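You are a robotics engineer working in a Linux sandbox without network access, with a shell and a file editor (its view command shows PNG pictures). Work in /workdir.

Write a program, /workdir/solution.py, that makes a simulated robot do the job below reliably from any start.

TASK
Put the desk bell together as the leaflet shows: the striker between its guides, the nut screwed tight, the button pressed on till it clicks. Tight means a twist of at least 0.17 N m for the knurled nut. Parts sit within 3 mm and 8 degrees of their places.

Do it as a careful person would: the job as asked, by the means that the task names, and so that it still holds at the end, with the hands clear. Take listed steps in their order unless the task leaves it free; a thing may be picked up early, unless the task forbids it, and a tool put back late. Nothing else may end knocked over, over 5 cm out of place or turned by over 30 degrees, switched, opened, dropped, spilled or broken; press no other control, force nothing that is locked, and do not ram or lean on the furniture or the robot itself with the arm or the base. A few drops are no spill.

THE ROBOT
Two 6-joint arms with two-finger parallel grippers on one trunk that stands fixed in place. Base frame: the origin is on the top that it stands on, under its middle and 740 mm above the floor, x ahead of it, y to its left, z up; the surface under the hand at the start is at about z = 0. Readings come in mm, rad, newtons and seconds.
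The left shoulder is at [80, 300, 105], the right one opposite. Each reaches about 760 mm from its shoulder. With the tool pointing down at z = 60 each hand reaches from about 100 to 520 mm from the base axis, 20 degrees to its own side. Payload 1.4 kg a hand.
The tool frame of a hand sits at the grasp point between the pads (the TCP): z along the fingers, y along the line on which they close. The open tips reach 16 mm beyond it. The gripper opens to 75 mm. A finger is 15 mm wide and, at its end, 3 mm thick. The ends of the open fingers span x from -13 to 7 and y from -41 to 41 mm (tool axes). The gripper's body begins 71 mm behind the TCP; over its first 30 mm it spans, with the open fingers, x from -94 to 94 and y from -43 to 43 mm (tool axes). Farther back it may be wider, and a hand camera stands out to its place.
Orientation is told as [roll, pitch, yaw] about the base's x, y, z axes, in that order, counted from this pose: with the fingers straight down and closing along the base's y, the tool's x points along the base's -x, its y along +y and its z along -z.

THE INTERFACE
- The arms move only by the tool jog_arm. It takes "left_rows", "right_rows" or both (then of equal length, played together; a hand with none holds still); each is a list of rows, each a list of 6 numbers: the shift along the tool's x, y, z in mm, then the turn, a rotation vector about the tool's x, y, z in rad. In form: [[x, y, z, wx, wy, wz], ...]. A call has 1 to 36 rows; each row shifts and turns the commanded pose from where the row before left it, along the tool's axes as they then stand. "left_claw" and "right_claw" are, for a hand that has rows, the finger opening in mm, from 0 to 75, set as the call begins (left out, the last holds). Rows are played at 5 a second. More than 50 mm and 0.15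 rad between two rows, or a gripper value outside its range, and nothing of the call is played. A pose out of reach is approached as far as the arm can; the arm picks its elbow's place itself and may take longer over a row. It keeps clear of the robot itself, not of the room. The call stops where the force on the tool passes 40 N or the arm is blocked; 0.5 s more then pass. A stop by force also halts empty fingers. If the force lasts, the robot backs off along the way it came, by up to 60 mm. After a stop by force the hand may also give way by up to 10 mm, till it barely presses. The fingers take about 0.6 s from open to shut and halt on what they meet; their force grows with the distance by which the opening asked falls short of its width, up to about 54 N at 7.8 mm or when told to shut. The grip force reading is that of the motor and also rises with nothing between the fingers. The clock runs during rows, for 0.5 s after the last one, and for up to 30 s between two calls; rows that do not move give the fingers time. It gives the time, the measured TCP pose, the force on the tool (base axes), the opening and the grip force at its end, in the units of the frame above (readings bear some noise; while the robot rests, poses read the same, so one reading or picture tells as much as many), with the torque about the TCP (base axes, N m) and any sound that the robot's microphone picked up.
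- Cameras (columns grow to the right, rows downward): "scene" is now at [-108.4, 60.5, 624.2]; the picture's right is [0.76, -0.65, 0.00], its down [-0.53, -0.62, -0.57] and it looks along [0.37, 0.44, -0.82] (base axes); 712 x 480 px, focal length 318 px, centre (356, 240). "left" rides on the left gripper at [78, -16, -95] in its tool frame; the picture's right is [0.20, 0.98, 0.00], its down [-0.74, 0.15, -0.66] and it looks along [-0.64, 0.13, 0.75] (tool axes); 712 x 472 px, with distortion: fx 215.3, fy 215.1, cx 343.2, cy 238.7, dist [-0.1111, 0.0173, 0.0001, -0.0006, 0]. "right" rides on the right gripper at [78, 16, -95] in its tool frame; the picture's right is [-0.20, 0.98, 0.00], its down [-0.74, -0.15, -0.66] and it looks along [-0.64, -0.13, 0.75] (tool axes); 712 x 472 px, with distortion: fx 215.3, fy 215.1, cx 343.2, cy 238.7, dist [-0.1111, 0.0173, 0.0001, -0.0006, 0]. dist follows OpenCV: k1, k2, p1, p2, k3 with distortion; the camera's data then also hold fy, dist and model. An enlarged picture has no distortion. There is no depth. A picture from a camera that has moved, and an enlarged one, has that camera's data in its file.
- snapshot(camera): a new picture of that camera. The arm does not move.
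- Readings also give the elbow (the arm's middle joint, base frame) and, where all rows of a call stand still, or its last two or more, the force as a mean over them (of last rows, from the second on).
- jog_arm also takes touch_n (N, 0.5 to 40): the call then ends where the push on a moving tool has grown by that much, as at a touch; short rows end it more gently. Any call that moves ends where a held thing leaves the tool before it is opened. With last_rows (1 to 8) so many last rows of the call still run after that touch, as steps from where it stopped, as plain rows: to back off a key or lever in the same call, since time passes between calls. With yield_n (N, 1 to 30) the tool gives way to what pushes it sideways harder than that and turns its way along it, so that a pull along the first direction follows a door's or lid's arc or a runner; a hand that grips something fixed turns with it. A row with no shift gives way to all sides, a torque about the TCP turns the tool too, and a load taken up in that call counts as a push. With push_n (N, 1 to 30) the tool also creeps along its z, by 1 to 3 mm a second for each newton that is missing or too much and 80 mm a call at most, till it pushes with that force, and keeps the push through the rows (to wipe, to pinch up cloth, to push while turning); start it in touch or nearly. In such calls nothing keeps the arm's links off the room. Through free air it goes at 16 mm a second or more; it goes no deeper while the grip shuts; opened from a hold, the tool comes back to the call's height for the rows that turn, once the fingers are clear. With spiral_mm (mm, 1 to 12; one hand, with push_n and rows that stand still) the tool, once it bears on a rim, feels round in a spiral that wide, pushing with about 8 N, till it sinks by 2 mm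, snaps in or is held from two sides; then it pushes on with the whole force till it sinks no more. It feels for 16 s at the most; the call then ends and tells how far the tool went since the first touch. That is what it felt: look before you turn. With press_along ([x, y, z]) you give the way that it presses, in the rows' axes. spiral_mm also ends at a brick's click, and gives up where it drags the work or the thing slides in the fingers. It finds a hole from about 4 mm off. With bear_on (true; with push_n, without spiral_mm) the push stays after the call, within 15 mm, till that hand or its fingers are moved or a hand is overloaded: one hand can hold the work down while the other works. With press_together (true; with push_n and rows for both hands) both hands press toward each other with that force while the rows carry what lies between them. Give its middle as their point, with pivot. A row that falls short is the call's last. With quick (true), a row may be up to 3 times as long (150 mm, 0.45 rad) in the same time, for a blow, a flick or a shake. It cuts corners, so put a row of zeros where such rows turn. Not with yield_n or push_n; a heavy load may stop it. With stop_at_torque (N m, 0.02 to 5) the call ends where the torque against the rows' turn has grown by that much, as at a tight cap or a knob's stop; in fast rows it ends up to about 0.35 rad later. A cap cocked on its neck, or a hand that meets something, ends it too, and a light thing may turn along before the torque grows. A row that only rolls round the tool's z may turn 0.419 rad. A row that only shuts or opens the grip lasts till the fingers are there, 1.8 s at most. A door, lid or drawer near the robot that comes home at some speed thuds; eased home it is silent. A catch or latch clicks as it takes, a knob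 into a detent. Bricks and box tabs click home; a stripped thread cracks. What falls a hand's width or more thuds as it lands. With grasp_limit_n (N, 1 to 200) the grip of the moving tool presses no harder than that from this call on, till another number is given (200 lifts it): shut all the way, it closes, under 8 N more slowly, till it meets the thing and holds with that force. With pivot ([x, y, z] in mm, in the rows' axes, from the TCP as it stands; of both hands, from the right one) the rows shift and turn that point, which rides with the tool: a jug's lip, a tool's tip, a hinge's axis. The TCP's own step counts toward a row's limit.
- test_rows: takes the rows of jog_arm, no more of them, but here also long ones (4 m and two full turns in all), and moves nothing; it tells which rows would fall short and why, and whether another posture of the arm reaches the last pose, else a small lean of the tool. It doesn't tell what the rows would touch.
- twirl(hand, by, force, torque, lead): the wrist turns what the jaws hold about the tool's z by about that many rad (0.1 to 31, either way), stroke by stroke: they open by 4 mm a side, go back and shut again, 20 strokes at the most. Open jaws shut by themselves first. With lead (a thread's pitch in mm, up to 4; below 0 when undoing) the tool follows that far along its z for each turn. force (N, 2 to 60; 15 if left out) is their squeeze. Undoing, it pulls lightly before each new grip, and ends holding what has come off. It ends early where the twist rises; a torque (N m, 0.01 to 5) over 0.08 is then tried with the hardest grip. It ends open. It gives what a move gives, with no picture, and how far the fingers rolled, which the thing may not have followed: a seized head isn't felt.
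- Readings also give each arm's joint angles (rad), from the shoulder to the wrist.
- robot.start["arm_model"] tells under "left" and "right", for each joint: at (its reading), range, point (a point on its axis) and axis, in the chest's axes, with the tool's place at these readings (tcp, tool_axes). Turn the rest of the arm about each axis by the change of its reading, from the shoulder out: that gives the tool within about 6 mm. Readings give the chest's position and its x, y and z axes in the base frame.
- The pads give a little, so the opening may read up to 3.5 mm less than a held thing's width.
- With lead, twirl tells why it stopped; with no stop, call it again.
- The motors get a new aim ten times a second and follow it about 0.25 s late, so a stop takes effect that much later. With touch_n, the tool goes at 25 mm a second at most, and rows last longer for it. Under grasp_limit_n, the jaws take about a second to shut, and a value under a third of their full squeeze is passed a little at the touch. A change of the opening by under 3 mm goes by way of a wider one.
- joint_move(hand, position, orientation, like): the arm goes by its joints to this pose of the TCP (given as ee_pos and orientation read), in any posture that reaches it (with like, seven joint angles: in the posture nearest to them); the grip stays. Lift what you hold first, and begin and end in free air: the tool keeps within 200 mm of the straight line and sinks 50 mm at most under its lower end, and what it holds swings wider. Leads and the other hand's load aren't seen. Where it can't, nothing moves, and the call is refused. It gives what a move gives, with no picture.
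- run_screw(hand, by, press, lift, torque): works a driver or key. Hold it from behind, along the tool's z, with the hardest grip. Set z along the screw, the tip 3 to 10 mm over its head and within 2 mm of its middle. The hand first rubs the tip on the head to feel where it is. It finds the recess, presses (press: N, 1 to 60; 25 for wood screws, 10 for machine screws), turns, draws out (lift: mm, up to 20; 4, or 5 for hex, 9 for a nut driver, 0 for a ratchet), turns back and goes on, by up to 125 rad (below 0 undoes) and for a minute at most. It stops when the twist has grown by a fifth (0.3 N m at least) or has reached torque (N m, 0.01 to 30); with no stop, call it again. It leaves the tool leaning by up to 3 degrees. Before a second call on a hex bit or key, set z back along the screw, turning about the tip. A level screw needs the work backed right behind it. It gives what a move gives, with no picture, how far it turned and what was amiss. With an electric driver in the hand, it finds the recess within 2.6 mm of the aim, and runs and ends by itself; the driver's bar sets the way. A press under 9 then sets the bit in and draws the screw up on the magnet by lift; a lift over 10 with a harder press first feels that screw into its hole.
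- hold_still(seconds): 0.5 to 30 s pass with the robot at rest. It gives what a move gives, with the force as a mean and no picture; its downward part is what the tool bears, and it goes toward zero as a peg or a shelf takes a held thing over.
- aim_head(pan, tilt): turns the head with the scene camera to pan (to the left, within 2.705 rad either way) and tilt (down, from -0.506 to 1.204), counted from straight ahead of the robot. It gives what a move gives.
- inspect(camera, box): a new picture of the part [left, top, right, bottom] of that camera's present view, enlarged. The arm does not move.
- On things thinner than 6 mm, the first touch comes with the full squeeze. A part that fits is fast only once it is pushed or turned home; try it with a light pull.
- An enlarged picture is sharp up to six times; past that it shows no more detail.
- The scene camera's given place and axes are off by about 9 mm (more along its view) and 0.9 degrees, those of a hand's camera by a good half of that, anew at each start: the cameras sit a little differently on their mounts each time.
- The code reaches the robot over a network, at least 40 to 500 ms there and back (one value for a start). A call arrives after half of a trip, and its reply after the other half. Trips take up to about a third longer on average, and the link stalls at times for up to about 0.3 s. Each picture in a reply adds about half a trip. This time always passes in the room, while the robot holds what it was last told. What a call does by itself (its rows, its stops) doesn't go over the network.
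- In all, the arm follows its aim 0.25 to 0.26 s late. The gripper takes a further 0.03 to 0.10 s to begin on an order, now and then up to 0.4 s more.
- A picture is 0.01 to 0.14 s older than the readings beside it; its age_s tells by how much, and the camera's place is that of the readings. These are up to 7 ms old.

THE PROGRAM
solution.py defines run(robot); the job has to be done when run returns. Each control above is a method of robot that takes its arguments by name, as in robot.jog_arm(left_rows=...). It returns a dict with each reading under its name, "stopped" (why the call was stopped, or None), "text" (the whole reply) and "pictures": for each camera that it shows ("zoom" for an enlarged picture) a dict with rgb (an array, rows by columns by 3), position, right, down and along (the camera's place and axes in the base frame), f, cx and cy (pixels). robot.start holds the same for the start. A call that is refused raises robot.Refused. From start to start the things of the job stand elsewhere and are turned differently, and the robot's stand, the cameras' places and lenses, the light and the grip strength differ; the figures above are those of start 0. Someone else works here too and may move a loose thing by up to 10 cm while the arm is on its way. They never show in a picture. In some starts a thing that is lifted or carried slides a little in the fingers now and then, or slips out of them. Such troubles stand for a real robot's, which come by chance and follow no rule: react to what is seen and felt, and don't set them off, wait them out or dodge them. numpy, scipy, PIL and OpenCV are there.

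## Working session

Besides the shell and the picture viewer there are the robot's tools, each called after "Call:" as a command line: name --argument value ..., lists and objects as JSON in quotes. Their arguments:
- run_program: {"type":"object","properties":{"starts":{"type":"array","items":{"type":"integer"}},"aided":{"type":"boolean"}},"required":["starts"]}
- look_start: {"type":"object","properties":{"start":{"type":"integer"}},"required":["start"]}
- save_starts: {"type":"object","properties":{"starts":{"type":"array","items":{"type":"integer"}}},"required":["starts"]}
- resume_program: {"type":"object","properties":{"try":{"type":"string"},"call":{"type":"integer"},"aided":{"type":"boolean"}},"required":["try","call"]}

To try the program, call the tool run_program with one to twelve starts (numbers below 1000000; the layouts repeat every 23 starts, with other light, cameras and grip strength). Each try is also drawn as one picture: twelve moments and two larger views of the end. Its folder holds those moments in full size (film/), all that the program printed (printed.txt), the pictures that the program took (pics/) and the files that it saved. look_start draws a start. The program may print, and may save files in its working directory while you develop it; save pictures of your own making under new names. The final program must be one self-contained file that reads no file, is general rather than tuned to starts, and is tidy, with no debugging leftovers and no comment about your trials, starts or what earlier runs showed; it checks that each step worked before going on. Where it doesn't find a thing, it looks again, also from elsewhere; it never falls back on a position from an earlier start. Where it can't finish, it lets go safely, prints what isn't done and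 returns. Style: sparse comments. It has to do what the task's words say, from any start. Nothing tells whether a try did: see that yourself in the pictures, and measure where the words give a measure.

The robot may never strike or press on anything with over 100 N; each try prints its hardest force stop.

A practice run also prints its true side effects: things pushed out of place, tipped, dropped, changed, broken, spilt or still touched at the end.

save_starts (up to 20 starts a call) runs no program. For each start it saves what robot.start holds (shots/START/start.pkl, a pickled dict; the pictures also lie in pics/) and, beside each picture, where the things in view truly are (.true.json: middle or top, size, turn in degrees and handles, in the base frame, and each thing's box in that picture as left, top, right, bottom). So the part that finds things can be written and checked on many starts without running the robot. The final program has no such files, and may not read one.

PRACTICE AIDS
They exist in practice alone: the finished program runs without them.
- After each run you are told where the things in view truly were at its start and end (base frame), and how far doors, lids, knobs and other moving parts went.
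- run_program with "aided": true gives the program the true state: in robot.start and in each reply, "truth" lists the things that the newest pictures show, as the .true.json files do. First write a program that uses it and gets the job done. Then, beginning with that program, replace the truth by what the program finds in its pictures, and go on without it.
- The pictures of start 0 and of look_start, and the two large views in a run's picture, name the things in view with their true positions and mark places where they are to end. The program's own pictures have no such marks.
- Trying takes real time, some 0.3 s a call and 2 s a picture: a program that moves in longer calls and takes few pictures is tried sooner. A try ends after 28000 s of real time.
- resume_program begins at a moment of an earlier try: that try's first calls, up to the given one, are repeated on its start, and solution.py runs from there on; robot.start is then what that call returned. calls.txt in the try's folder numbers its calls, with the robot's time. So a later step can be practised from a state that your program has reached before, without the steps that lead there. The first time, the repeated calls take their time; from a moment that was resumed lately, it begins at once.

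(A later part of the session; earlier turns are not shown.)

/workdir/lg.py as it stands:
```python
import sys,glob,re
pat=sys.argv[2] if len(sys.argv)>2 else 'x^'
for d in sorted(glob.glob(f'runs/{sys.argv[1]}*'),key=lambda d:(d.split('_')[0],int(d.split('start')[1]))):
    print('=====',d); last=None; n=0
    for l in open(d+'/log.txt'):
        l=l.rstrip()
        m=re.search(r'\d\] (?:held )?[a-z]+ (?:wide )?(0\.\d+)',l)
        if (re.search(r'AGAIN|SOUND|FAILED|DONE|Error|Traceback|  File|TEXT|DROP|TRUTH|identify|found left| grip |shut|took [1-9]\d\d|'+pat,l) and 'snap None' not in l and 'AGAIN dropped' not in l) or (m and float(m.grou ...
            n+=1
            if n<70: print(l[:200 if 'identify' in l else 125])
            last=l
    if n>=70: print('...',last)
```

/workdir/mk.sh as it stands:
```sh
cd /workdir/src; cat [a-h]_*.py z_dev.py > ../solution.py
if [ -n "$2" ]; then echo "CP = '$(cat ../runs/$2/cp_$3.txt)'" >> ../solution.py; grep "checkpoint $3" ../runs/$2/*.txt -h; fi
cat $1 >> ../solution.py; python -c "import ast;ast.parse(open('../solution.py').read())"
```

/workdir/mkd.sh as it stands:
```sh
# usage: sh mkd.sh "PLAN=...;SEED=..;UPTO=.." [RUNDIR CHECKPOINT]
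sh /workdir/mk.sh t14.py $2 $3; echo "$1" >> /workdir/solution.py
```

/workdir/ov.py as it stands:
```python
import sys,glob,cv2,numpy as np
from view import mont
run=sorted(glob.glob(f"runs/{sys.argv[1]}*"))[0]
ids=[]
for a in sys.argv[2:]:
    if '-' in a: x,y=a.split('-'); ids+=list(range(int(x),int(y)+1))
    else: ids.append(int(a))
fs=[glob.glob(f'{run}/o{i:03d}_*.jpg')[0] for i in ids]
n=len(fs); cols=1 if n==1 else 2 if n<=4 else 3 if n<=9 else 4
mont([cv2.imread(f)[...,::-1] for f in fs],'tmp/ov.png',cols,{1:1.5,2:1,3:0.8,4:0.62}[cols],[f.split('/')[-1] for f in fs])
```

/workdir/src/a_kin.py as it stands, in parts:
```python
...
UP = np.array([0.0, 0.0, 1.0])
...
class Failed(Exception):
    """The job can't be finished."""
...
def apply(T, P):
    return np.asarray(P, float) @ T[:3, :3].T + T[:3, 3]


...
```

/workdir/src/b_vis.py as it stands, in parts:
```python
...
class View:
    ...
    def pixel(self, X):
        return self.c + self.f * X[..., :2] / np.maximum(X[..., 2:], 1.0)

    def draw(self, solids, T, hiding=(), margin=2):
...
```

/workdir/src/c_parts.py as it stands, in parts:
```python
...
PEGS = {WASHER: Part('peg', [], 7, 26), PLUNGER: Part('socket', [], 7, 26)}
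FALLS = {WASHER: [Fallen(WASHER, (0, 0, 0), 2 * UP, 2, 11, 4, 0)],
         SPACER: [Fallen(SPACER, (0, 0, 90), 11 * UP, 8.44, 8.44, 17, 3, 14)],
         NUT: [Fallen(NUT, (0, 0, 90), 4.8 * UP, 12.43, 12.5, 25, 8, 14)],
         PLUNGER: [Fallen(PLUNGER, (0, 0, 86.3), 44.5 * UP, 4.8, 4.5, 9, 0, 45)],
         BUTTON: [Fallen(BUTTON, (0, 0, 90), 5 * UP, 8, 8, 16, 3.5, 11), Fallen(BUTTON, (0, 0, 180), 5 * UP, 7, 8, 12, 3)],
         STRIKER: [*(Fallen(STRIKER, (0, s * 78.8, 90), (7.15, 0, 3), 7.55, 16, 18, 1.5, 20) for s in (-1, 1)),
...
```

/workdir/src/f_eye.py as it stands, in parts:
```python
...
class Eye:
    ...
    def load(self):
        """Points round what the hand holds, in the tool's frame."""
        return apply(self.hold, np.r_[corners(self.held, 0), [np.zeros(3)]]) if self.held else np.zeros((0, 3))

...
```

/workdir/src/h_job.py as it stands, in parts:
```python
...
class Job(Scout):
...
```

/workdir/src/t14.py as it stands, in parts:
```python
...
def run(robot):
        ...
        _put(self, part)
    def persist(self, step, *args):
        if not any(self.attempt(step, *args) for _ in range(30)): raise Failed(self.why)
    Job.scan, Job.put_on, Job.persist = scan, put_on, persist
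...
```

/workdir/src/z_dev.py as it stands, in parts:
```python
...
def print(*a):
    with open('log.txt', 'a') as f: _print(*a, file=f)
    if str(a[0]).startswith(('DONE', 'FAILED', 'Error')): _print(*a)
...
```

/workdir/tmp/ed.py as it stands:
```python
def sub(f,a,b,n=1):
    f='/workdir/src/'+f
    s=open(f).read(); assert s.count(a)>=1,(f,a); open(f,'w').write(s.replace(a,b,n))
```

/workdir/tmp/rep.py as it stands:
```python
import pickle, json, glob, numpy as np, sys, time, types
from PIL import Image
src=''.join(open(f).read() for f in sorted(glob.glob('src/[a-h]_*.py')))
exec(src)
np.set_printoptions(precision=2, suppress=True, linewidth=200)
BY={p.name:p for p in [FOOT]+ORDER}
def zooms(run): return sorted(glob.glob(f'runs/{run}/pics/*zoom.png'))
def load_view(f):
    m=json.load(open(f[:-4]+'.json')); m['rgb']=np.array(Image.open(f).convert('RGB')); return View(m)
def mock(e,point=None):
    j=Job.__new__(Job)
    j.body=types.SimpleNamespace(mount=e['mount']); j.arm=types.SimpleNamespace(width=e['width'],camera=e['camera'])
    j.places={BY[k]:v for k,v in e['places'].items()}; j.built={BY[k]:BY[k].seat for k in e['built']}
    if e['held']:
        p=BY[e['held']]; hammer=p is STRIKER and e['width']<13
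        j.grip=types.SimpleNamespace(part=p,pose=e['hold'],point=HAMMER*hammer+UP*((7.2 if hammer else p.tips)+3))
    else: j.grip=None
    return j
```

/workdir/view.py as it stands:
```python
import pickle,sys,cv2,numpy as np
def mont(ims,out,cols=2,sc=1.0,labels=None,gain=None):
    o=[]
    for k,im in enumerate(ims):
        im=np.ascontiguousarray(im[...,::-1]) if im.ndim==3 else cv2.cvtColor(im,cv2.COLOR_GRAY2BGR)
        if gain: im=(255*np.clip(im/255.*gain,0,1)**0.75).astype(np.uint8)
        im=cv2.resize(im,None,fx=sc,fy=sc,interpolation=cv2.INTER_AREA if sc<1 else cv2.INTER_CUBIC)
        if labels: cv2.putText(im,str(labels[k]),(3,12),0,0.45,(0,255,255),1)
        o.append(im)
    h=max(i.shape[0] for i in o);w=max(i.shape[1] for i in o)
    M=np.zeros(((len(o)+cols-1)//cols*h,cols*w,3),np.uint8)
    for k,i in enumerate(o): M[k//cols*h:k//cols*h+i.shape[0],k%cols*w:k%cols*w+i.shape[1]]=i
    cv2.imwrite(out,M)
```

```bash
cd /workdir && python lg.py 058
```

```text
===== runs/058_start300
 103.0 grip striker 0 17.900 False [-0.38  0.53  1.59  1.02  1.57  0.67]
 120.5 shut 16.600 16.300
DROP striker head [385.57 362.78  99.92]
TRUTH bell striker [508.0, 296.0, 4.0] [33.0, 17.0, 15.0] 174.0
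 149.9 found left striker2 0.686 [498.52 296.71  -0.  ] 82.496
 195.0 identify [('striker2', 0.6), ('striker2', 0.6)]
 195.0 [29] striker 0.446 True [497.81 296.17  -0.01] 80.688 moved [-0.29 -1.88 -0.01] sur 0.492 scale 0.996
FAILED the striker is out of reach
===== runs/058_start301
  80.2 grip striker 0 17.900 False [-0.62  0.6   1.48  1.06  1.57  1.52]
 102.4 shut 17.000 15.800
DROP striker head [360.69 435.17 102.21]
 115.1 SOUND/STOP jog_arm thud None
TRUTH bell striker [406.0, 390.0, 9.0] [33.0, 17.0, 15.0] 76.0
 126.5 found left striker0 0.645 [417.06 386.15   0.  ] 167.538
 171.8 identify [('striker0', 0.61), ('striker0', 0.74), ('striker1', 0.57)]
FAILED the striker is out of reach
===== runs/058_start302
  75.0 grip striker 0 17.900 False [-0.71  0.49  1.65  1.    1.57 -0.41]
  93.1 shut 16.600 17.500
DROP striker head [355.44 525.98  98.89]
TRUTH bell striker [337.0, 524.0, 8.0] [33.0, 17.0, 15.0] -5.0
 116.5 found left striker1 0.652 [325.78 530.47  -0.  ] -95.735
 157.5 identify [('striker1', 0.64), ('striker1', 0.69), ('striker1', 0.61)]
 160.4 grip striker1 0.620 32 False [-0.57  0.14  2.16  0.43  2.05  0.82]
 180.8 shut 29.900 16.900
 199.3 AGAIN the striker had to be stood up
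 210.6 found left striker2 0.700 [308.45 516.8   -0.  ] -70.493
 251.7 identify [('striker', 0.68), ('striker', 0.74), ('striker', 0.69)]
 254.6 grip striker 0 17.900 False [-0.67  0.41  1.76  0.96  1.57 -0.43]
 266.9 shut 16.600 16.800
 311.8 grip spacer 0 16.880 False [-0.46  0.7   1.25  1.18  1.57 -0.06]
 322.7 shut 16.200 16.800
 350.2 grip washer 0.120 22 False [-0.3   0.86  0.98  1.19  1.58  0.09]
 361.1 shut 20.500 9.100
DROP washer air [322.26 503.48  81.62]
TRUTH fibre washer [300.0, 604.0, 10.0] [22.0, 21.0, 4.0] -64.0
 461.1 found left washer0 0.692 [295.7  611.12   0.  ] -0.001
 480.6 identify []
 480.6 AGAIN the washer is not to be made out
 559.9 found left washer0 0.699 [295.1  612.26   0.  ] -0.001
 579.1 identify []
 579.1 AGAIN the washer is not to be made out
 656.1 found left washer0 0.676 [296.11 611.9    0.  ] -0.001
 675.2 identify []
 675.2 AGAIN the washer is not to be made out
 750.7 found left washer0 0.665 [295.99 611.54   0.  ] -0.001
 769.9 identify []
 769.9 AGAIN the washer is not to be made out
 845.6 found left washer0 0.660 [296.47 612.4    0.  ] -0.001
 865.0 identify []
 865.0 AGAIN the washer is not to be made out
 941.3 found left washer0 0.692 [296.95 612.53   0.  ] -0.001
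 960.9 identify []
 960.9 AGAIN the washer is not to be made out
1038.3 found left washer0 0.686 [296.47 612.04   0.  ] -0.001
1057.3 identify []
1057.3 AGAIN the washer is not to be made out
1133.0 found left washer0 0.688 [296.1  611.82   0.  ] -0.001
1152.2 identify []
1152.2 AGAIN the washer is not to be made out
1229.7 found left washer0 0.662 [296.04 611.64   0.  ] -0.001
1248.9 identify []
1248.9 AGAIN the washer is not to be made out
1326.1 found left washer0 0.708 [296.38 611.45   0.  ] -0.001
1345.3 identify []
1345.3 AGAIN the washer is not to be made out
1422.5 found left washer0 0.682 [296.95 611.39   0.  ] -0.001
1442.1 identify []
1442.1 AGAIN the washer is not to be made out
1519.5 found left washer0 0.700 [296.01 611.76   0.  ] -0.001
1538.8 identify []
1538.8 AGAIN the washer is not to be made out
1615.8 found left washer0 0.652 [296.06 611.95   0.  ] -0.001
1635.1 identify []
1635.1 AGAIN the washer is not to be made out
1711.3 found left washer0 0.681 [295.83 611.21   0.  ] -0.001
1731.1 identify []
1731.1 AGAIN the washer is not to be made out
1808.3 found left washer0 0.700 [296.56 611.5    0.  ] -0.001
1827.8 identify []
1827.8 AGAIN the washer is not to be made out
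1904.5 found left washer0 0.695 [296.48 612.73   0.  ] -0.001
1923.9 identify []
1923.9 AGAIN the washer is not to be made out
2002.4 found left washer0 0.693 [295.97 610.94   0.  ] -0.001
2021.7 identify []
... FAILED the washer is not to be made out
===== runs/058_start303
  73.9 grip striker 0 17.900 False [-0.42  0.58  1.51  1.05  1.57  1.32]
  92.7 shut 17.000 16.400
DROP striker head [299.96 426.71 101.81]
TRUTH bell striker [325.0, 539.0, 8.0] [33.0, 17.0, 15.0] -49.0
 117.5 found left striker1 0.603 [326.94 542.36   0.  ] -138.788
 159.4 identify [('striker1', 0.64), ('striker1', 0.81), ('striker1', 0.65)]
 162.5 grip striker1 0.620 32 False [-0.74  0.06  2.29  0.17  1.55 -0.02]
 208.3 shut 30.800 16.800
 228.2 AGAIN the striker had to be stood up
 239.0 found left striker2 0.819 [292.71 419.87   0.  ] -44.020
 277.9 identify [('striker', 0.72), ('striker', 0.73), ('striker', 0.67)]
 280.8 grip striker 0 11.000 False [-0.35  0.2   2.02  0.92  1.57 -0.72]
 293.3 shut 10.000 30.900
 339.2 grip spacer 0 16.880 False [-0.86  0.76  1.16  1.22  1.57 -0.07]
 353.4 shut 15.800 16.300
 392.2 grip washer 0.250 22 False [-0.27  0.83  1.03  1.04  1.55 -0.07]
 402.8 shut 21.500 9.000
DROP washer air [298.46 430.31  81.15]
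TRUTH fibre washer [206.0, 527.0, 2.0] [22.0, 21.0, 4.0] -138.0
 429.7 found left washer0 0.830 [202.54 525.85   0.  ] 0.001
 447.2 identify [('washer0', 0.75), ('washer0', 0.76), ('washer0', 0.76)]
 448.9 grip washer0 0 22 False [-1.    0.24  2.    0.9   1.57 -0.02]
 466.5 shut 21.000 11.500
 497.7 grip gong 0 58 False [0.27 0.03 2.25 0.87 1.57 0.07]
 509.0 shut 57.500 16.800
 537.7 grip nut 0 25.000 False [-0.43 -0.11  2.37  0.88  1.57  0.16]
 548.5 shut 23.500 16.500
DROP nut head [271.01 435.24  98.01]
 564.4 SOUND/STOP jog_arm thud None
TRUTH knurled nut [320.0, 420.0, 12.0] [25.0, 24.0, 10.0] -157.0
 581.2 found left nut0 0.903 [318.81 419.03   0.  ] 113.344
 602.4 identify [('nut0', 0.66), ('nut0', 0.81), ('nut0', 0.81)]
 604.5 grip nut0 -0.700 25.000 False [-0.89  0.49  1.95  1.08  0.97  0.97]
 623.9 shut 24.500 16.900
 645.3 AGAIN the nut had to be stood up
 653.3 found left nut 0.757 [310.88 410.86   0.  ] -0.000
 674.4 identify [('nut', 0.83), ('nut', 0.79), ('nut', 0.8)]
 676.3 grip nut 0 25.000 False [-0.42  0.26  1.97  0.91  1.57 -0.02]
 689.3 shut 24.000 16.700
 706.9 AGAIN the foot is not where it was
 717.8 found left foot 0.560 [403.38 310.9    0.  ] -0.003
 725.0 AGAIN the foot is not where it was
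 734.5 found left foot 0.618 [401.29 311.46   0.  ] -0.004
 741.8 AGAIN the foot is not where it was
 759.3 found left foot 0.576 [403.24 312.94   0.  ] 0.002
 769.5 AGAIN the foot is not where it was
 778.6 found left foot 0.592 [400.64 311.44   0.  ] 0.001
 786.3 AGAIN the foot is not where it was
 795.8 found left foot 0.579 [403.19 311.     0.  ] -0.002
 803.1 AGAIN the foot is not where it was
 812.3 found left foot 0.591 [402.95 311.34   0.  ] -0.003
 819.5 AGAIN the foot is not where it was
 829.1 found left foot 0.554 [403.42 310.94   0.  ] -0.003
 836.0 AGAIN the foot is not where it was
 845.1 found left foot 0.580 [402.97 311.55   0.  ] -0.001
 852.4 AGAIN the foot is not where it was
 861.5 found left foot 0.554 [402.83 311.9    0.  ] -0.005
 868.7 AGAIN the foot is not where it was
 877.7 found left foot 0.632 [401.12 312.1    0.  ] 0.000
 884.9 AGAIN the foot is not where it was
 893.9 found left foot 0.637 [401.01 311.52   0.  ] -0.003
 901.0 AGAIN the foot is not where it was
 910.2 found left foot 0.590 [402.3  311.96   0.  ] -0.002
 917.3 AGAIN the foot is not where it was
 926.4 found left foot 0.567 [403.63 312.92   0.  ] -0.003
 933.6 AGAIN the foot is not where it was
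 942.9 found left foot 0.634 [400.83 312.24   0.  ] -0.002
 950.1 AGAIN the foot is not where it was
 959.2 found left foot 0.585 [402.98 311.96   0.  ] -0.002
... FAILED the foot is not where it was
```

```bash
cd /workdir && awk '$1+0>=689 && $1+0<=726' runs/058_start303/log.txt | grep -v match | cut -c1-190; awk '$1+0>=466 && $1+0<=498' runs/058_start303/log.txt | grep -v match | cut -c1-170 | tail -12
```

```text
 689.3 shut 24.000 16.700
 689.3 [222] held nut 0.853 d [ 0.14 -0.47 -0.09] [-0.38 -0.06 -0.  ] y -0.037 scale 1.000
 692.0 [223] held nut 0.863 d [-0.1   0.   -0.07] [-0.05  0.13 -0.  ] y -0.039 scale 0.999
 697.6 [224] held nut 0.850 d [-0.02 -0.02 -0.03] [ 0.06 -0.24 -0.  ] y -0.023 scale 1.000
 697.6 [225] foot 0.741 True [403.57 310.25   0.  ] 145.228 moved [-0.27 -0.19 -0.  ] sur 0.042 scale 1.000
 700.4 [226] held nut 0.864 d [-0.02 -0.02 -0.01] [ 0.11 -0.01  0.  ] y -0.006 scale 1.000
 700.4 [227] foot 0.776 True [403.57 310.88  -0.01] 145.228 moved [ 0.01  0.63 -0.01] sur 12.869 scale 0.998
 700.4 aside [-0.39 -0.33] gap 4.834 lean [-0.46 -0.01]
 702.3 [228] held nut 0.827 d [0.28 0.04 0.29] [ 0.13 -0.31 -0.  ] y -0.048 scale 1.003
 702.3 [229] foot 0.715 True [403.53 310.71  -0.03] 145.228 moved [-0.05 -0.18 -0.02] sur 1.364 scale 0.999
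 702.3 entered [ 0.23  0.1  -4.53] [-1.1, 0.2, 1.1]
 702.3 [230] held nut 0.791 d [0.14 0.04 0.21] [-0.04 -0.01 -0.  ] y -0.051 scale 1.002
 702.3 [231] foot 0.716 True [403.46 310.69  -0.03] 145.228 moved [-0.07 -0.02 -0.01] sur 0.477 scale 0.999
 702.3 seated [ 0.15  0.14 50.55] 45.000 [-1.1, 0.2, 1.1]
 706.9 [232] foot 0.591 False [403.46 310.69  -0.03] 145.228 moved [0. 0. 0.] sur 109.109 scale 0.967
 706.9 [233] foot 0.585 False [403.46 310.69  -0.03] 145.228 moved [0. 0. 0.] sur 112.188 scale 0.967
 706.9 AGAIN the foot is not where it was
 717.8 found left foot 0.560 [403.38 310.9    0.  ] -0.003
 725.0 [234] foot 0.604 False [403.38 310.9    0.  ] -0.003 moved [0. 0. 0.] sur 148.280 scale 0.958
 725.0 [235] foot 0.626 False [403.38 310.9    0.  ] -0.003 moved [0. 0. 0.] sur 64.564 scale 0.992
 725.0 AGAIN the foot is not where it was
 482.0 [145] foot 0.711 True [403.71 310.95  -0.08] 145.228 moved [-0.03 -0.   -0.02] sur 0.997 scale 0.998
 482.0 aside [-0.01 -0.01] gap 7.057 lean [-0.59  0.05]
 483.9 [146] held washer 0.749 d [0.16 0.05 0.22] [-0.2  -0.17 -0.  ] y 0.024 scale 1.002
 483.9 [147] foot 0.675 True [403.74 311.29  -0.05] 145.228 moved [0.03 0.34 0.02] sur 2.203 scale 1.001
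 483.9 entered [ 0.32  0.74 -6.13] [-2.9, 0.3, -0.4]
 485.6 [148] held washer 0.739 d [0.58 0.08 0.78] [ 0.14 -0.6  -0.  ] y -0.035 scale 1.007
 485.6 [149] foot 0.672 True [403.59 311.22  -0.07] 145.228 moved [-0.15 -0.07 -0.02] sur 1.247 scale 0.999
 485.6 seated [-0.29  0.76 38.68] 39.000 [6.1, 2.1, 1.5]
 489.5 [150] foot 0.744 True [403.81 310.75  -0.08] 145.228 moved [ 0.22 -0.47 -0.01] sur 6.370 scale 1.001
 489.5 [151] on bell washer 0.694 [ 0.01  0.01 37.36] [-1.12  1.18 39.97] [0.56 0.55 0.  ]
 497.7 [152] gong 0.708 True [261.91 242.02  -0.01] 0.000 moved [10.59  2.65 -0.01] sur 0.299 scale 0.996
 497.7 grip gong 0 58 False [0.27 0.03 2.25 0.87 1.57 0.07]
```

```bash
cd /workdir && ./py ov.py 058_start303 229 231 232 234
```

```text
(no output)
```

View /workdir/tmp/ov.png

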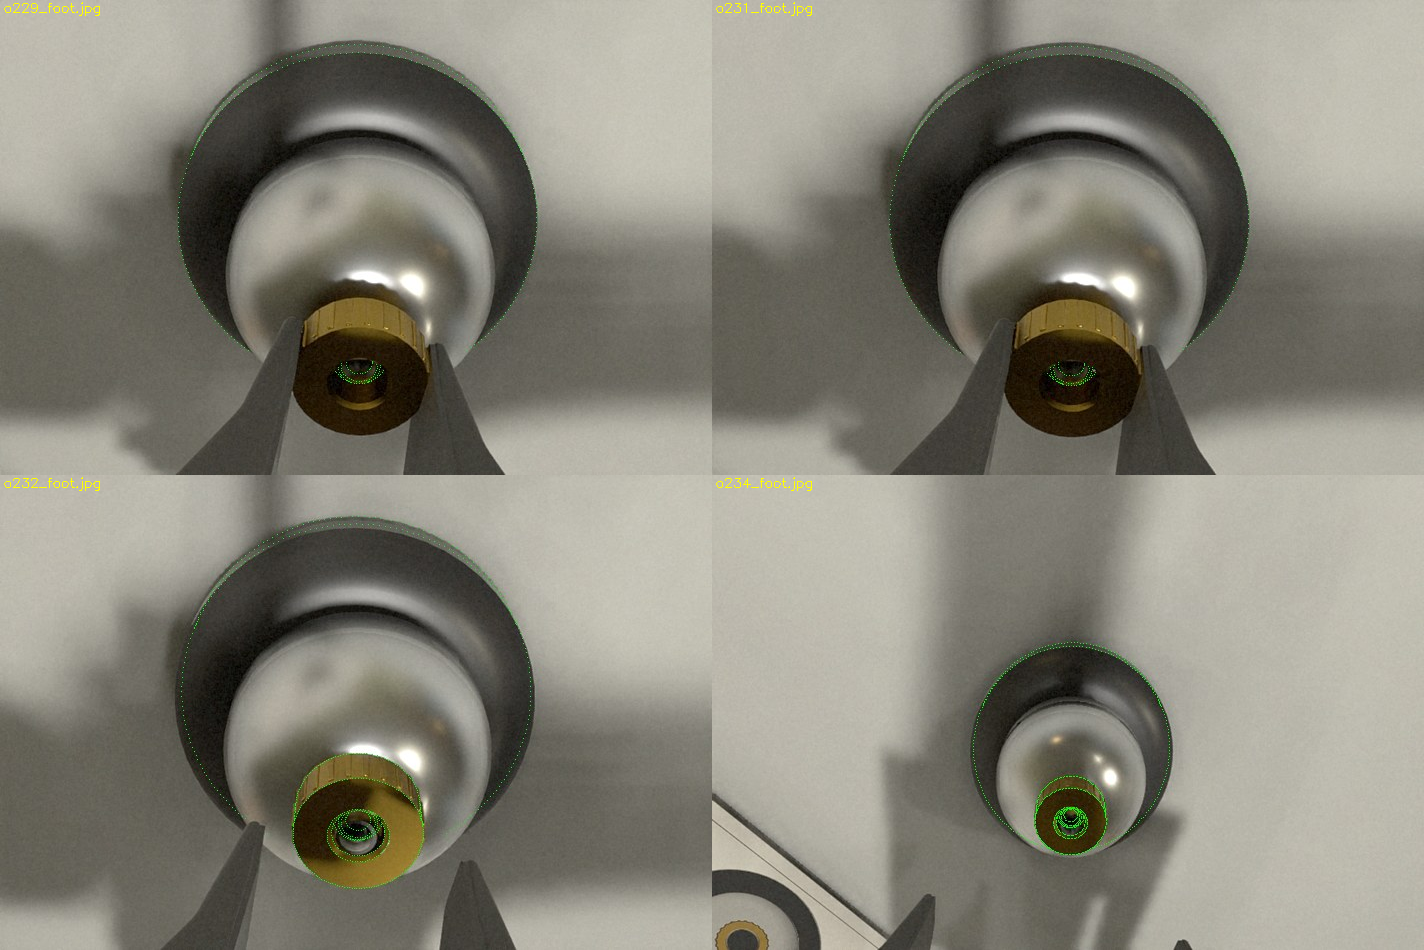

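```bash
cd /workdir && grep -n "held nut" runs/058_start303/log.txt | cut -c1-60; cat > tmp/c1.py <<'EOF'
exec(open('tmp/rep.py').read())
from view import mont
L=pickle.load(open('runs/058_start303/fits.pkl','rb')); Z=zooms('058_start303')
out=[];lab=[]
es=[e for e in L if e['tag'] in('held nut','nut')]
for e in [es[i] for i in eval(sys.argv[1])]:
    f=Z[e['n']]; v=load_view(f); u=v.pixel(apply(e['T'],UP*5)); r=int(18*v.f/e['T'][2,3])
    im=cv2.copyMakeBorder(v.rgb,r,r,r,r,0)[int(u[1]):int(u[1])+2*r,int(u[0]):int(u[0])+2*r]
    out.append(cv2.resize(im,(480,480),interpolation=cv2.INTER_CUBIC)); lab.append(str(e['id'])+e['tag'])
print([(i,e['id'],e['tag']) for i,e in enumerate(es)])
mont(out,'tmp/ov.png',3,1,lab,1.8)
EOF
./py tmp/c1.py "[2,3,5,-7,-6,-5]"
```

```text
267: 548.5 [172] held nut 0.883 d [-0.31 -0.08  0.27] [ 0.33
268: 551.2 [173] held nut 0.874 d [-0.09 -0.05 -0.13] [0.05 
310: 623.9 [203] held nut 0.928 d [-0.11  0.83 -1.  ] [ 0.48
311: 626.8 [204] held nut 0.950 d [-0.01  0.16 -0.43] [-0.  
312: 637.4 [205] held nut 0.927 d [ 0.06 -0.16  0.43] [ 0.  
337: 689.3 [222] held nut 0.853 d [ 0.14 -0.47 -0.09] [-0.38
338: 692.0 [223] held nut 0.863 d [-0.1   0.   -0.07] [-0.05
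339: 697.6 [224] held nut 0.850 d [-0.02 -0.02 -0.03] [ 0.06
341: 700.4 [226] held nut 0.864 d [-0.02 -0.02 -0.01] [ 0.11
344: 702.3 [228] held nut 0.827 d [0.28 0.04 0.29] [ 0.13 -0
347: 702.3 [230] held nut 0.791 d [0.14 0.04 0.21] [-0.04 -0
[(0, 168, 'nut'), (1, 169, 'nut'), (2, 170, 'nut'), (3, 171, 'nut'), (4, 172, 'held nut'), (5, 173, 'held nut'), (6, 199, 'nut'), (7, 200, 'nut'), (8, 201, 'nut'), (9, 202, 'nut'), (10, 203, 'held nut'), (11, 204, 'held nut'), (12, 205, 'held nut'), (13, 218, 'nut'), (14, 219, 'nut'), (15, 220, 'nut'), (16, 221, 'nut'), (17, 222, 'held nut'), (18, 223, 'held nut'), (19, 224, 'held nut'), (20, 226, 'held nut'), (21, 228, 'held nut'), (22, 230, 'held nut')]
```

View /workdir/tmp/ov.png

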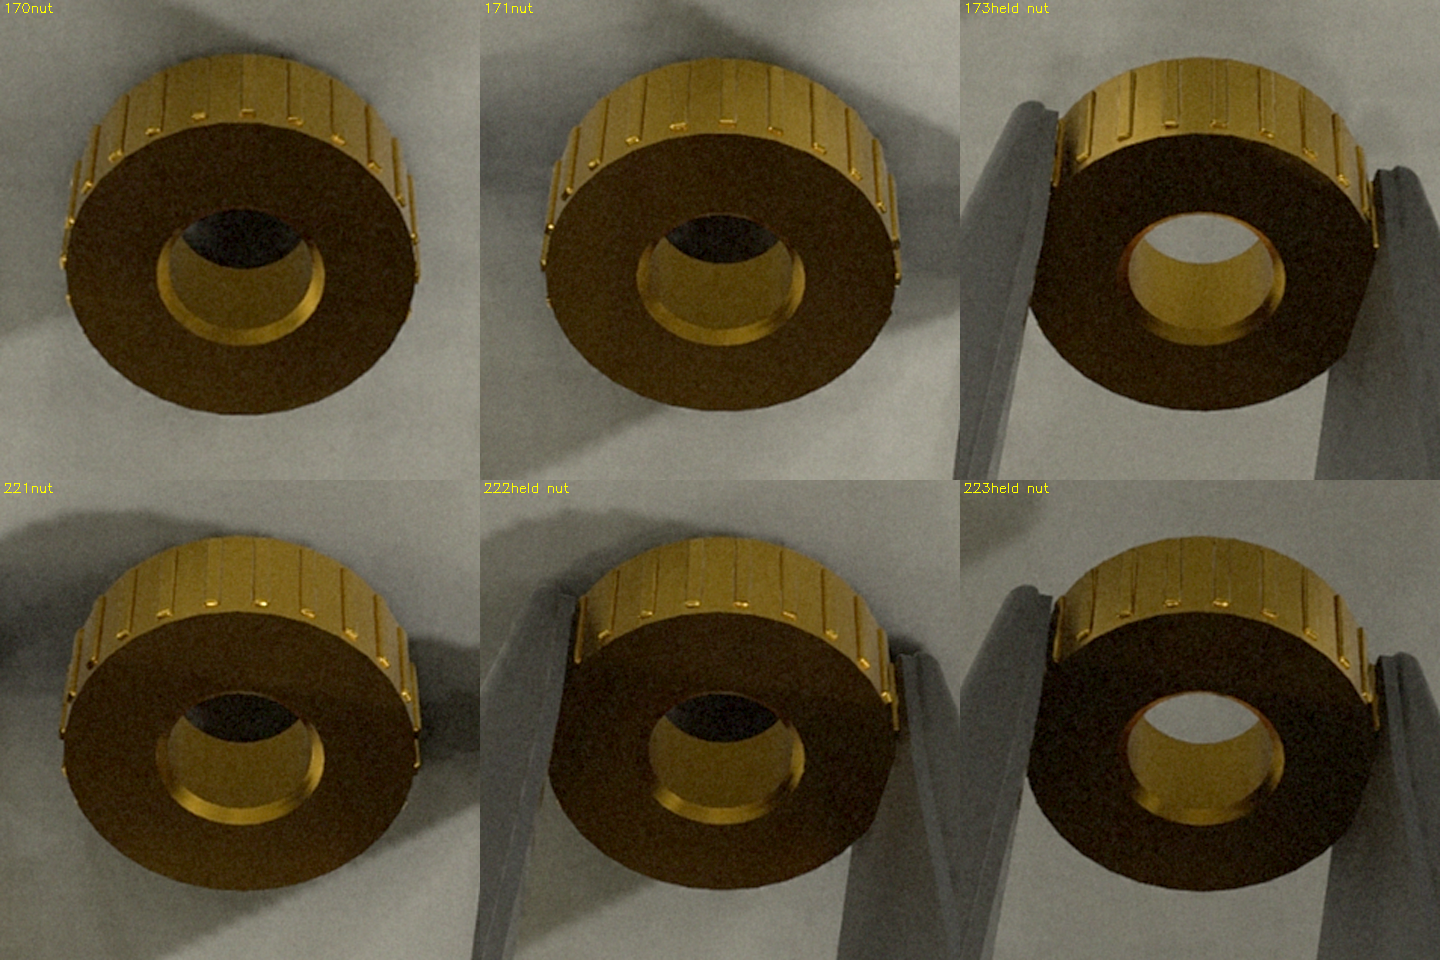

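```bash
cd /workdir && grep checkpoint runs/058_start303/log.txt; cat > tmp/e10.py <<'EOF'
from ed import sub
sub('t14.py', "    def persist(self, step, *args):\n        if not any(self.attempt(step, *args) for _ in range(30)): raise Failed(self.why)",
"""    t0 = time.time()
    def attempt(self, step, *args):
        if time.time() - t0 > globals().get('LIMIT', 900) and step.__name__ == 'fit': raise Failed('out of real time')
        return _attempt(self, step, *args)
    Job.attempt = attempt
    def persist(self, step, *args):
        if not any(self.attempt(step, *args) for _ in range(14)): raise Failed(self.why)""")
EOF
./py tmp/e10.py; sh mkd.sh "PLAN={'plunger':['air']};SEED=3;LIMIT=500" 058_start303 beforenut; grep -n "70[0-9]\.[0-9]" runs/058_start303/calls.txt | head -20
```

```text
checkpoint beforestriker after call 52
checkpoint beforespacer after call 216
checkpoint beforewasher after call 261
checkpoint beforegong after call 346
checkpoint beforenut after call 378
checkpoint beforenut after call 378
491:491 700.4 s joint_move
492:492 700.5 s inspect
493:493 702.3 s jog_arm
494:494 702.4 s inspect
495:495 703.1 s inspect
496:496 704.8 s jog_arm
497:497 706.0 s jog_arm
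498:498 706.9 s joint_move
499:499 707.0 s inspect
500:500 707.5 s inspect
501:501 709.2 s jog_arm
```

Call:
resume_program --try "058_start303" --call 378 --aided true

```text
start 303: the program ran to its end; ended at 1005 s after 303 calls; force stops 0; side effects: none; picture: runs/059_start303/film.png
truly, at the start (base frame, mm): bell foot middle [406.0, 314.0, 28.0], turned 146.0 degrees; bell striker middle [445.0, 419.0, 8.0], turned -57.0 degrees; bell spacer middle [330.0, 610.0, 11.0], turned 2.0 degrees; bell gong middle [266.0, 244.0, 14.0], turned -13.0 degrees; knurled nut middle [224.0, 367.0, 5.0], turned 73.0 degrees; bell button middle [109.0, 219.0, 6.0], turned 23.0 degrees; bell leaflet middle [631.0, 203.0, 133.0], turned -133.0 degrees; bell parts board middle [557.0, 476.0, 13.0], turned -118.0 degrees
truly, at the end (base frame, mm): bell foot middle [405.0, 313.0, 28.0], turned 143.0 degrees; bell striker middle [399.0, 318.0, 20.0], turned 139.0 degrees; bell spacer middle [405.0, 313.0, 28.0], turned 39.0 degrees; bell gong middle [404.0, 313.0, 31.0], turned 57.0 degrees; bell plunger middle [213.0, 527.0, 3.0], turned 53.0 degrees; knurled nut middle [405.0, 313.0, 50.0], turned 101.0 degrees; bell button middle [109.0, 219.0, 6.0], turned 23.0 degrees; bell parts board middle [559.0, 477.0, 13.0], turned -119.0 degrees
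FAILED out of real time
```

```bash
cd /workdir && python lg.py 059 "on bell|seated|aside|entered|held plunger"
```

```text
===== runs/059_start303
 537.5 grip nut 0 25.000 False [-0.43 -0.12  2.38  0.88  1.57  0.16]
 548.3 shut 23.500 16.200
 558.8 aside [1.34 0.01] gap 0.893 lean [0.41 0.31]
 575.5 aside [0.48 0.19] gap 2.487 lean [-0.01  0.08]
 577.3 entered [-0.11  0.14 -5.1 ] [-3.5, -0.3, 1.1]
 577.3 seated [-0.12  0.22 49.93] 45.000 [-3.5, -0.3, 1.1]
 581.8 [18] on bell nut 0.824 [ 0.03  0.03 49.83] [-0.2   0.24 50.2 ] [ 0.3  0.4 -0. ]
 599.6 [22] on bell nut 0.807 [-0.   -0.01 49.89] [-0.28  0.09 50.15] [0.32 0.69 0.  ]
 631.1 [25] on bell nut 0.829 [ 0.01  0.02 49.03] [-0.46  0.15 49.54] [0.16 0.68 0.  ]
 663.9 [28] on bell nut 0.802 [ 0.01  0.02 48.17] [-0.36  0.15 48.57] [0.29 0.59 0.  ]
 695.1 [31] on bell nut 0.823 [-0.   -0.   47.35] [-0.47  0.12 47.87] [ 0.08  0.65 -0.  ]
 726.6 [34] on bell nut 0.845 [ 0.   0.  46.5] [-0.37  0.11 46.91] [ 0.08  0.63 -0.  ]
 764.2 [37] on bell nut 0.818 [-0.   -0.01 45.66] [-0.43  0.13 46.16] [0.12 0.56 0.  ]
 803.1 [40] on bell nut 0.818 [ 0.    0.01 44.8 ] [-0.44  0.14 45.35] [ 0.02  0.47 -0.  ]
 825.9 [42] on bell nut 0.867 [ 0.02 -0.   44.39] [ 0.1   0.3  44.86] [ 0.24  0.01 -0.  ]
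 832.0 grip plunger 0.500 9.000 False [-0.4   0.93  0.74  0.97  1.57 -0.01]
 842.2 shut 7.800 21.500
 844.5 [47] held plunger 0.690 d [-1.28 -0.09 -0.4 ] [ 0.04 -0.25  0.  ] y 0.092 scale 0.991
DROP plunger air [248.22 467.49  78.57]
TRUTH bell plunger [213.0, 527.0, 3.0] [9.0, 9.0, 55.0] 53.0
 895.2 found left plunger0 0.668 [225.47 517.78   0.  ] -39.210
 922.7 identify [('plunger0', 0.56)]
 922.7 [51] plunger 0.441 True [225.71 513.77  -0.1 ] -43.508 moved [ 2.78 -3.06 -0.1 ] sur 17.500 scale 0.968
 924.7 grip plunger0 -0.550 9.000 False [-0.46  0.3   2.14  0.9   2.08 -1.16]
 937.5 AGAIN the plunger is not where it was
 948.4 found left plunger0 0.594 [227.19 511.45   0.  ] -42.522
 972.2 identify []
 972.2 AGAIN the plunger is not to be made out
 977.1 found left plunger0 0.577 [226.88 511.81   0.  ] -42.784
1000.1 identify []
1000.1 AGAIN the plunger is not to be made out
FAILED out of real time
```

```bash
cd /workdir && awk '$1+0>=880 && $1+0<=975' runs/059_start303/log.txt | cut -c1-150; ./py ov.py 059_start303 48-56
```

```text
 895.2 [48] match plunger0 0.668 [225.47 517.78   0.  ] True 0.983 [-0.16 -0.    0.01  0.1 ]
 895.2 [49] match plunger0 0.651 [224.71 516.98   0.  ] True 0.981 [-0.17 -0.    0.01  0.11]
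 895.2 found left plunger0 0.668 [225.47 517.78   0.  ] -39.210
 909.4 [50] match plunger0 0.558 [222.93 516.83   0.  ] True 1.011 [-0.28 -0.1  -0.06  0.27]
 922.7 identify [('plunger0', 0.56)]
 922.7 [51] plunger 0.441 True [225.71 513.77  -0.1 ] -43.508 moved [ 2.78 -3.06 -0.1 ] sur 17.500 scale 0.968
 924.7 grip plunger0 -0.550 9.000 False [-0.46  0.3   2.14  0.9   2.08 -1.16]
 928.7 [52] plunger 0.514 True [225.85 516.41  -0.02] -41.341 moved [0.14 2.65 0.07] sur 15.118 scale 1.004
 931.0 [53] plunger 0.516 True [225.75 516.59  -0.01] -41.224 moved [-0.1   0.17  0.01] sur 2.412 scale 1.003
 933.2 [54] plunger 0.529 True [225.51 516.88   0.  ] -41.278 moved [-0.24  0.29  0.02] sur 6.852 scale 1.005
 933.2 miss [ 0.44  0.41 -1.97] 0.598
 934.7 [55] plunger 0.518 True [225.57 516.94  -0.03] -40.711 moved [ 0.06  0.06 -0.04] sur 10.620 scale 0.989
 934.7 miss [ 0.68  0.43 -2.14] 0.768
 936.1 [56] plunger 0.516 True [225.51 516.99  -0.05] -40.724 moved [-0.06  0.05 -0.02] sur 5.655 scale 0.992
 936.1 miss [ 0.81  0.64 -2.46] 1.018
 937.5 [57] plunger 0.507 False [225.51 516.99  -0.05] -40.724 moved [0. 0. 0.] sur 33.795 scale 0.950
 937.5 [58] plunger 0.629 False [225.51 516.99  -0.05] -40.724 moved [0. 0. 0.] sur 52.486 scale 0.938
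 937.5 AGAIN the plunger is not where it was
 948.4 [59] match plunger0 0.594 [227.19 511.45   0.  ] True 0.972 [-0.12 -0.16 -0.08  0.3 ]
 948.4 found left plunger0 0.594 [227.19 511.45   0.  ] -42.522
 972.2 identify []
 972.2 AGAIN the plunger is not to be made out
```

View /workdir/tmp/ov.png

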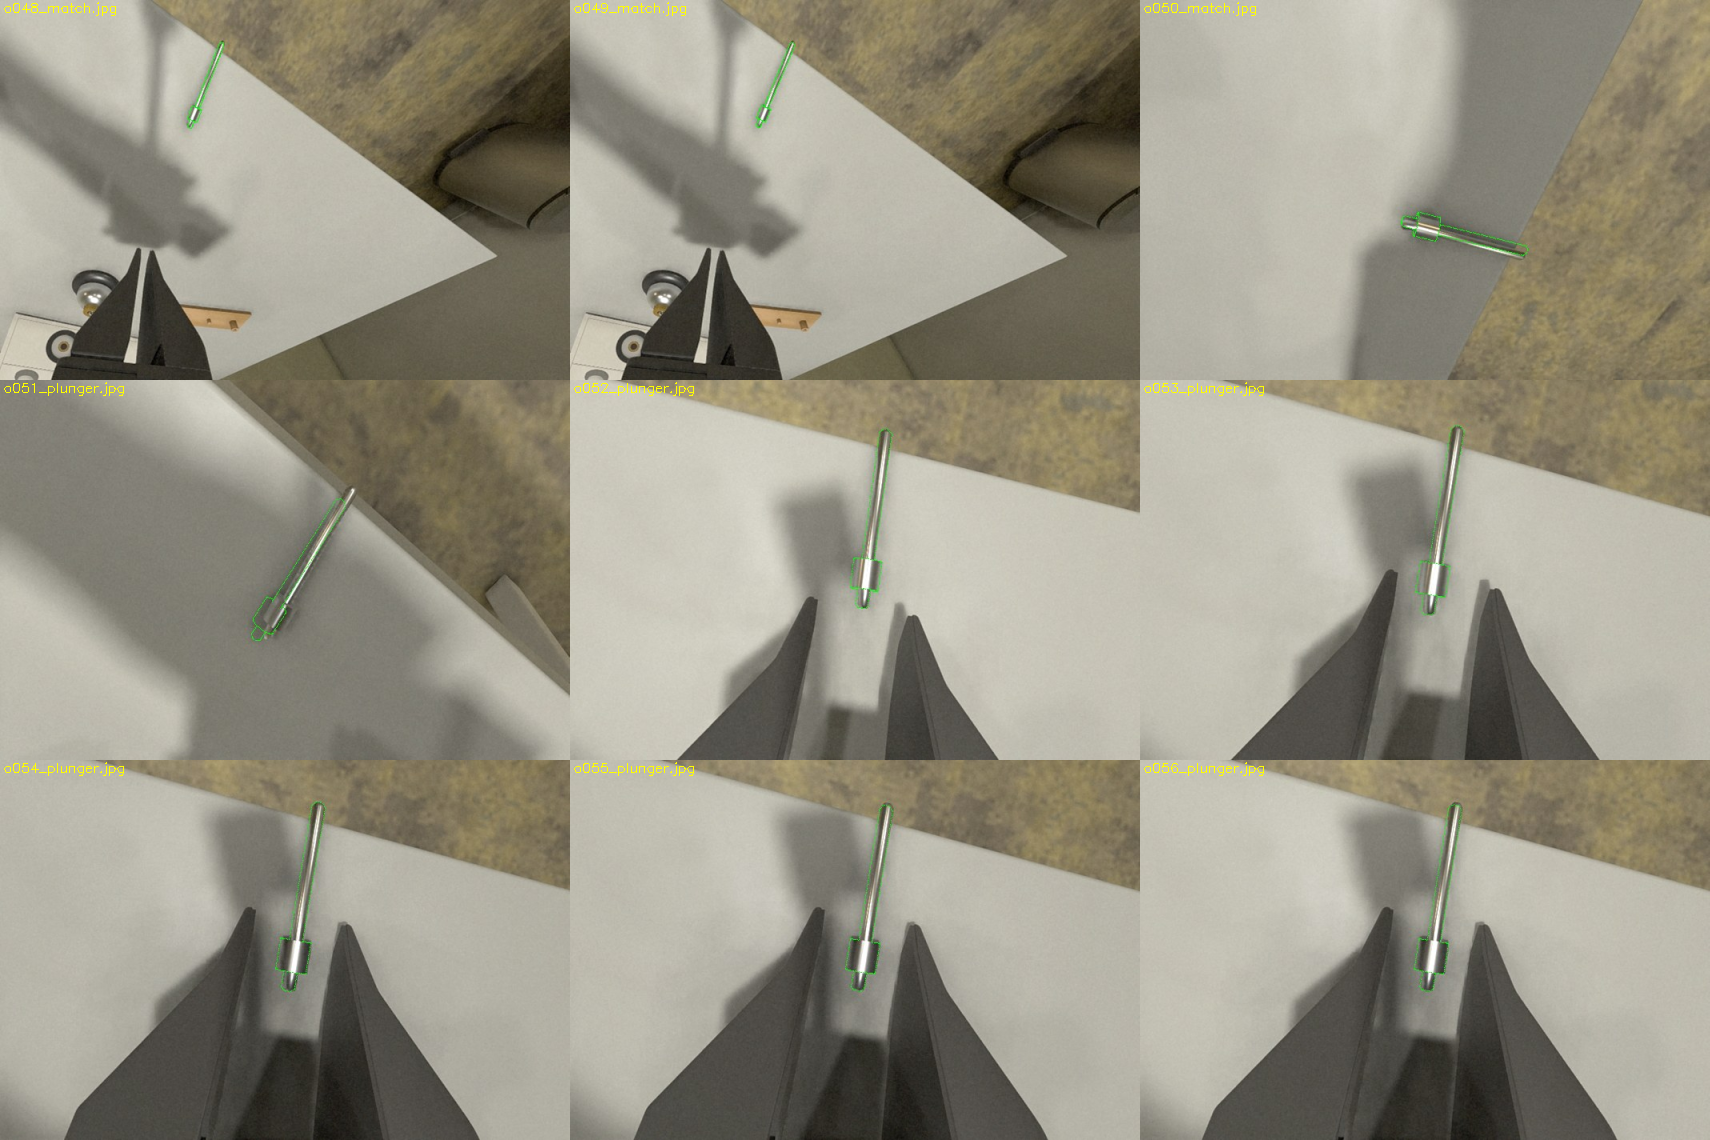

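```bash
cd /workdir && cat >> tmp/rep.py <<'EOF'
BY.update({p.name: p for p in PEGS.values()})
BY.update({p.name + str(i): f for p in FALLS for i, f in enumerate(FALLS[p])})
NAME = {id(p): k for k, p in BY.items()}
def crop(v, solids, T, size=560, draw=True, hiding=()):
    P,u,n=v.draw(solids,T,hiding); c=(u.min(0)+u.max(0))/2; r=(u.max(0)-u.min(0)).max()*0.6; s=size/(2*r)
    im=cv2.warpAffine(v.rgb,np.array([[s,0,size/2-s*c[0]],[0,s,size/2-s*c[1]]]),(size,size),flags=cv2.INTER_CUBIC)
    if draw:
        for x in (u-c)*s+size/2: cv2.circle(im,(int(round(x[0])),int(round(x[1]))),1,(0,255,0),-1)
    return im
EOF
cat > tmp/c2.py <<'EOF'
exec(open('tmp/rep.py').read())
from view import mont
run=sys.argv[1]; form=BY[sys.argv[2]]
L={e['id']:e for e in pickle.load(open(f'runs/{run}/fits.pkl','rb'))}; Z=zooms(run)
out=[];lab=[]
for i in map(int,sys.argv[3:]):
    e=L[i]; v=load_view(Z[e['n']]); out.append(crop(v,form.solids,e['T'])); lab.append(f"{i} f={v.f:.0f} z={e['T'][2,3]:.0f}")
mont(out,'tmp/ov.png',3,1,lab,1.2)
EOF
./py tmp/c2.py 059_start303 plunger0 50 52 54
```

```text
(no output)
```

View /workdir/tmp/ov.png

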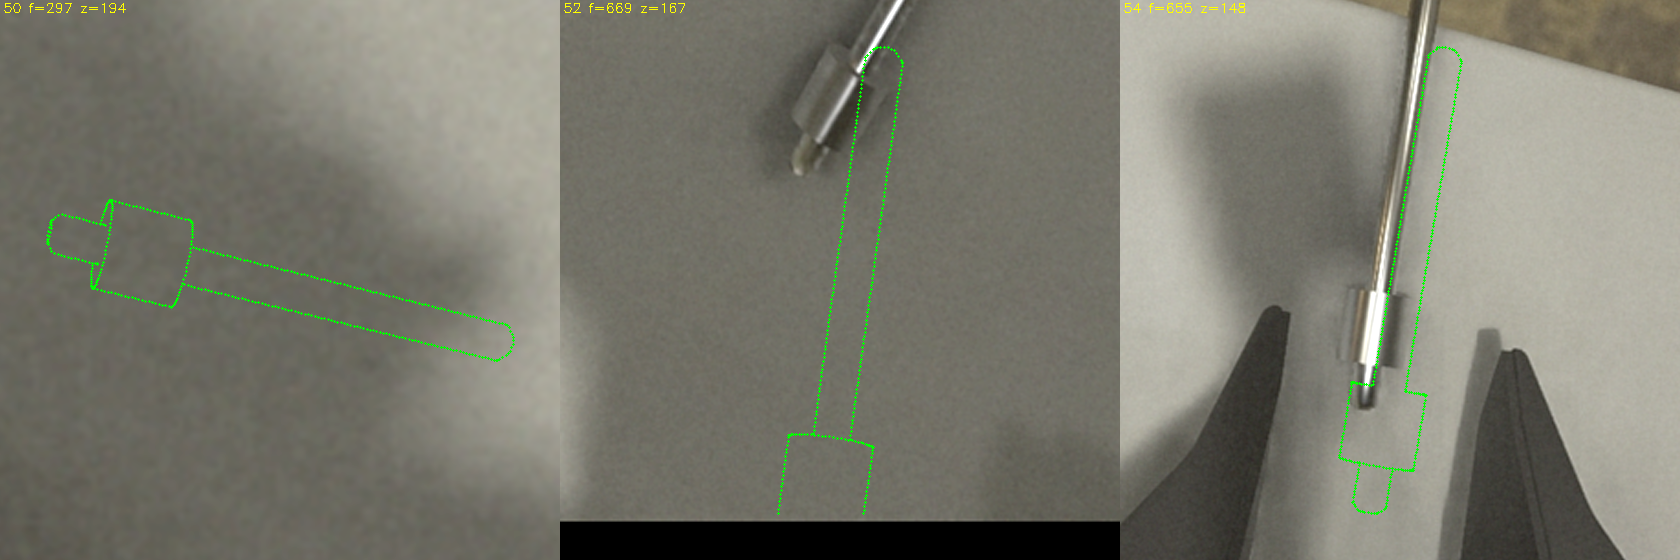

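```bash
cd /workdir && cat >> tmp/rep.py <<'EOF'
_zooms=zooms
def zooms(run): return [f for f in _zooms(run) if not f.split('/')[-1].startswith('000')]
EOF
ls runs/059_start303/pics | head -3; ./py tmp/c2.py 059_start303 plunger0 50 52 54
```

```text
423_zoom.json
423_zoom.png
427_zoom.json
```

View /workdir/tmp/ov.png

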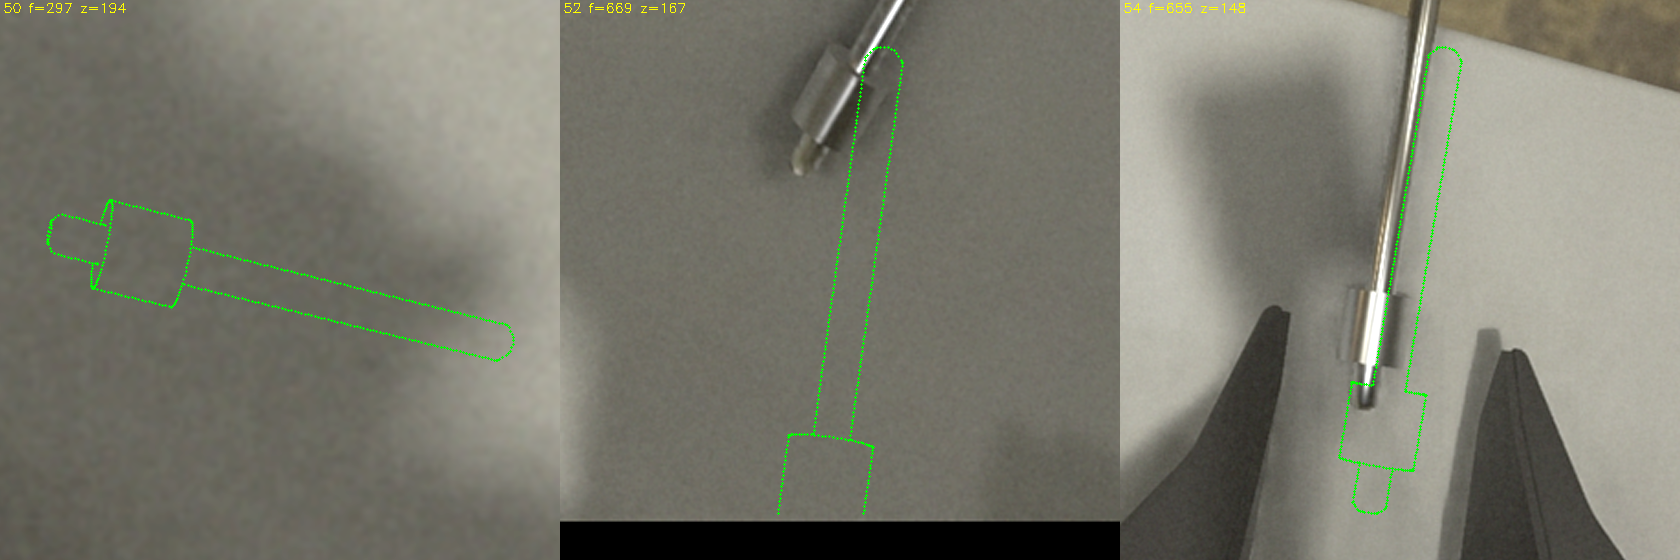

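```bash
cd /workdir && cat >> tmp/rep.py <<'EOF'
import os
def zooms(run): return _zooms(run)[int(os.environ.get('OFF',0)):]
EOF
OFF=1 ./py tmp/c2.py 059_start303 plunger0 50 52 54
```

```text
(no output)
```

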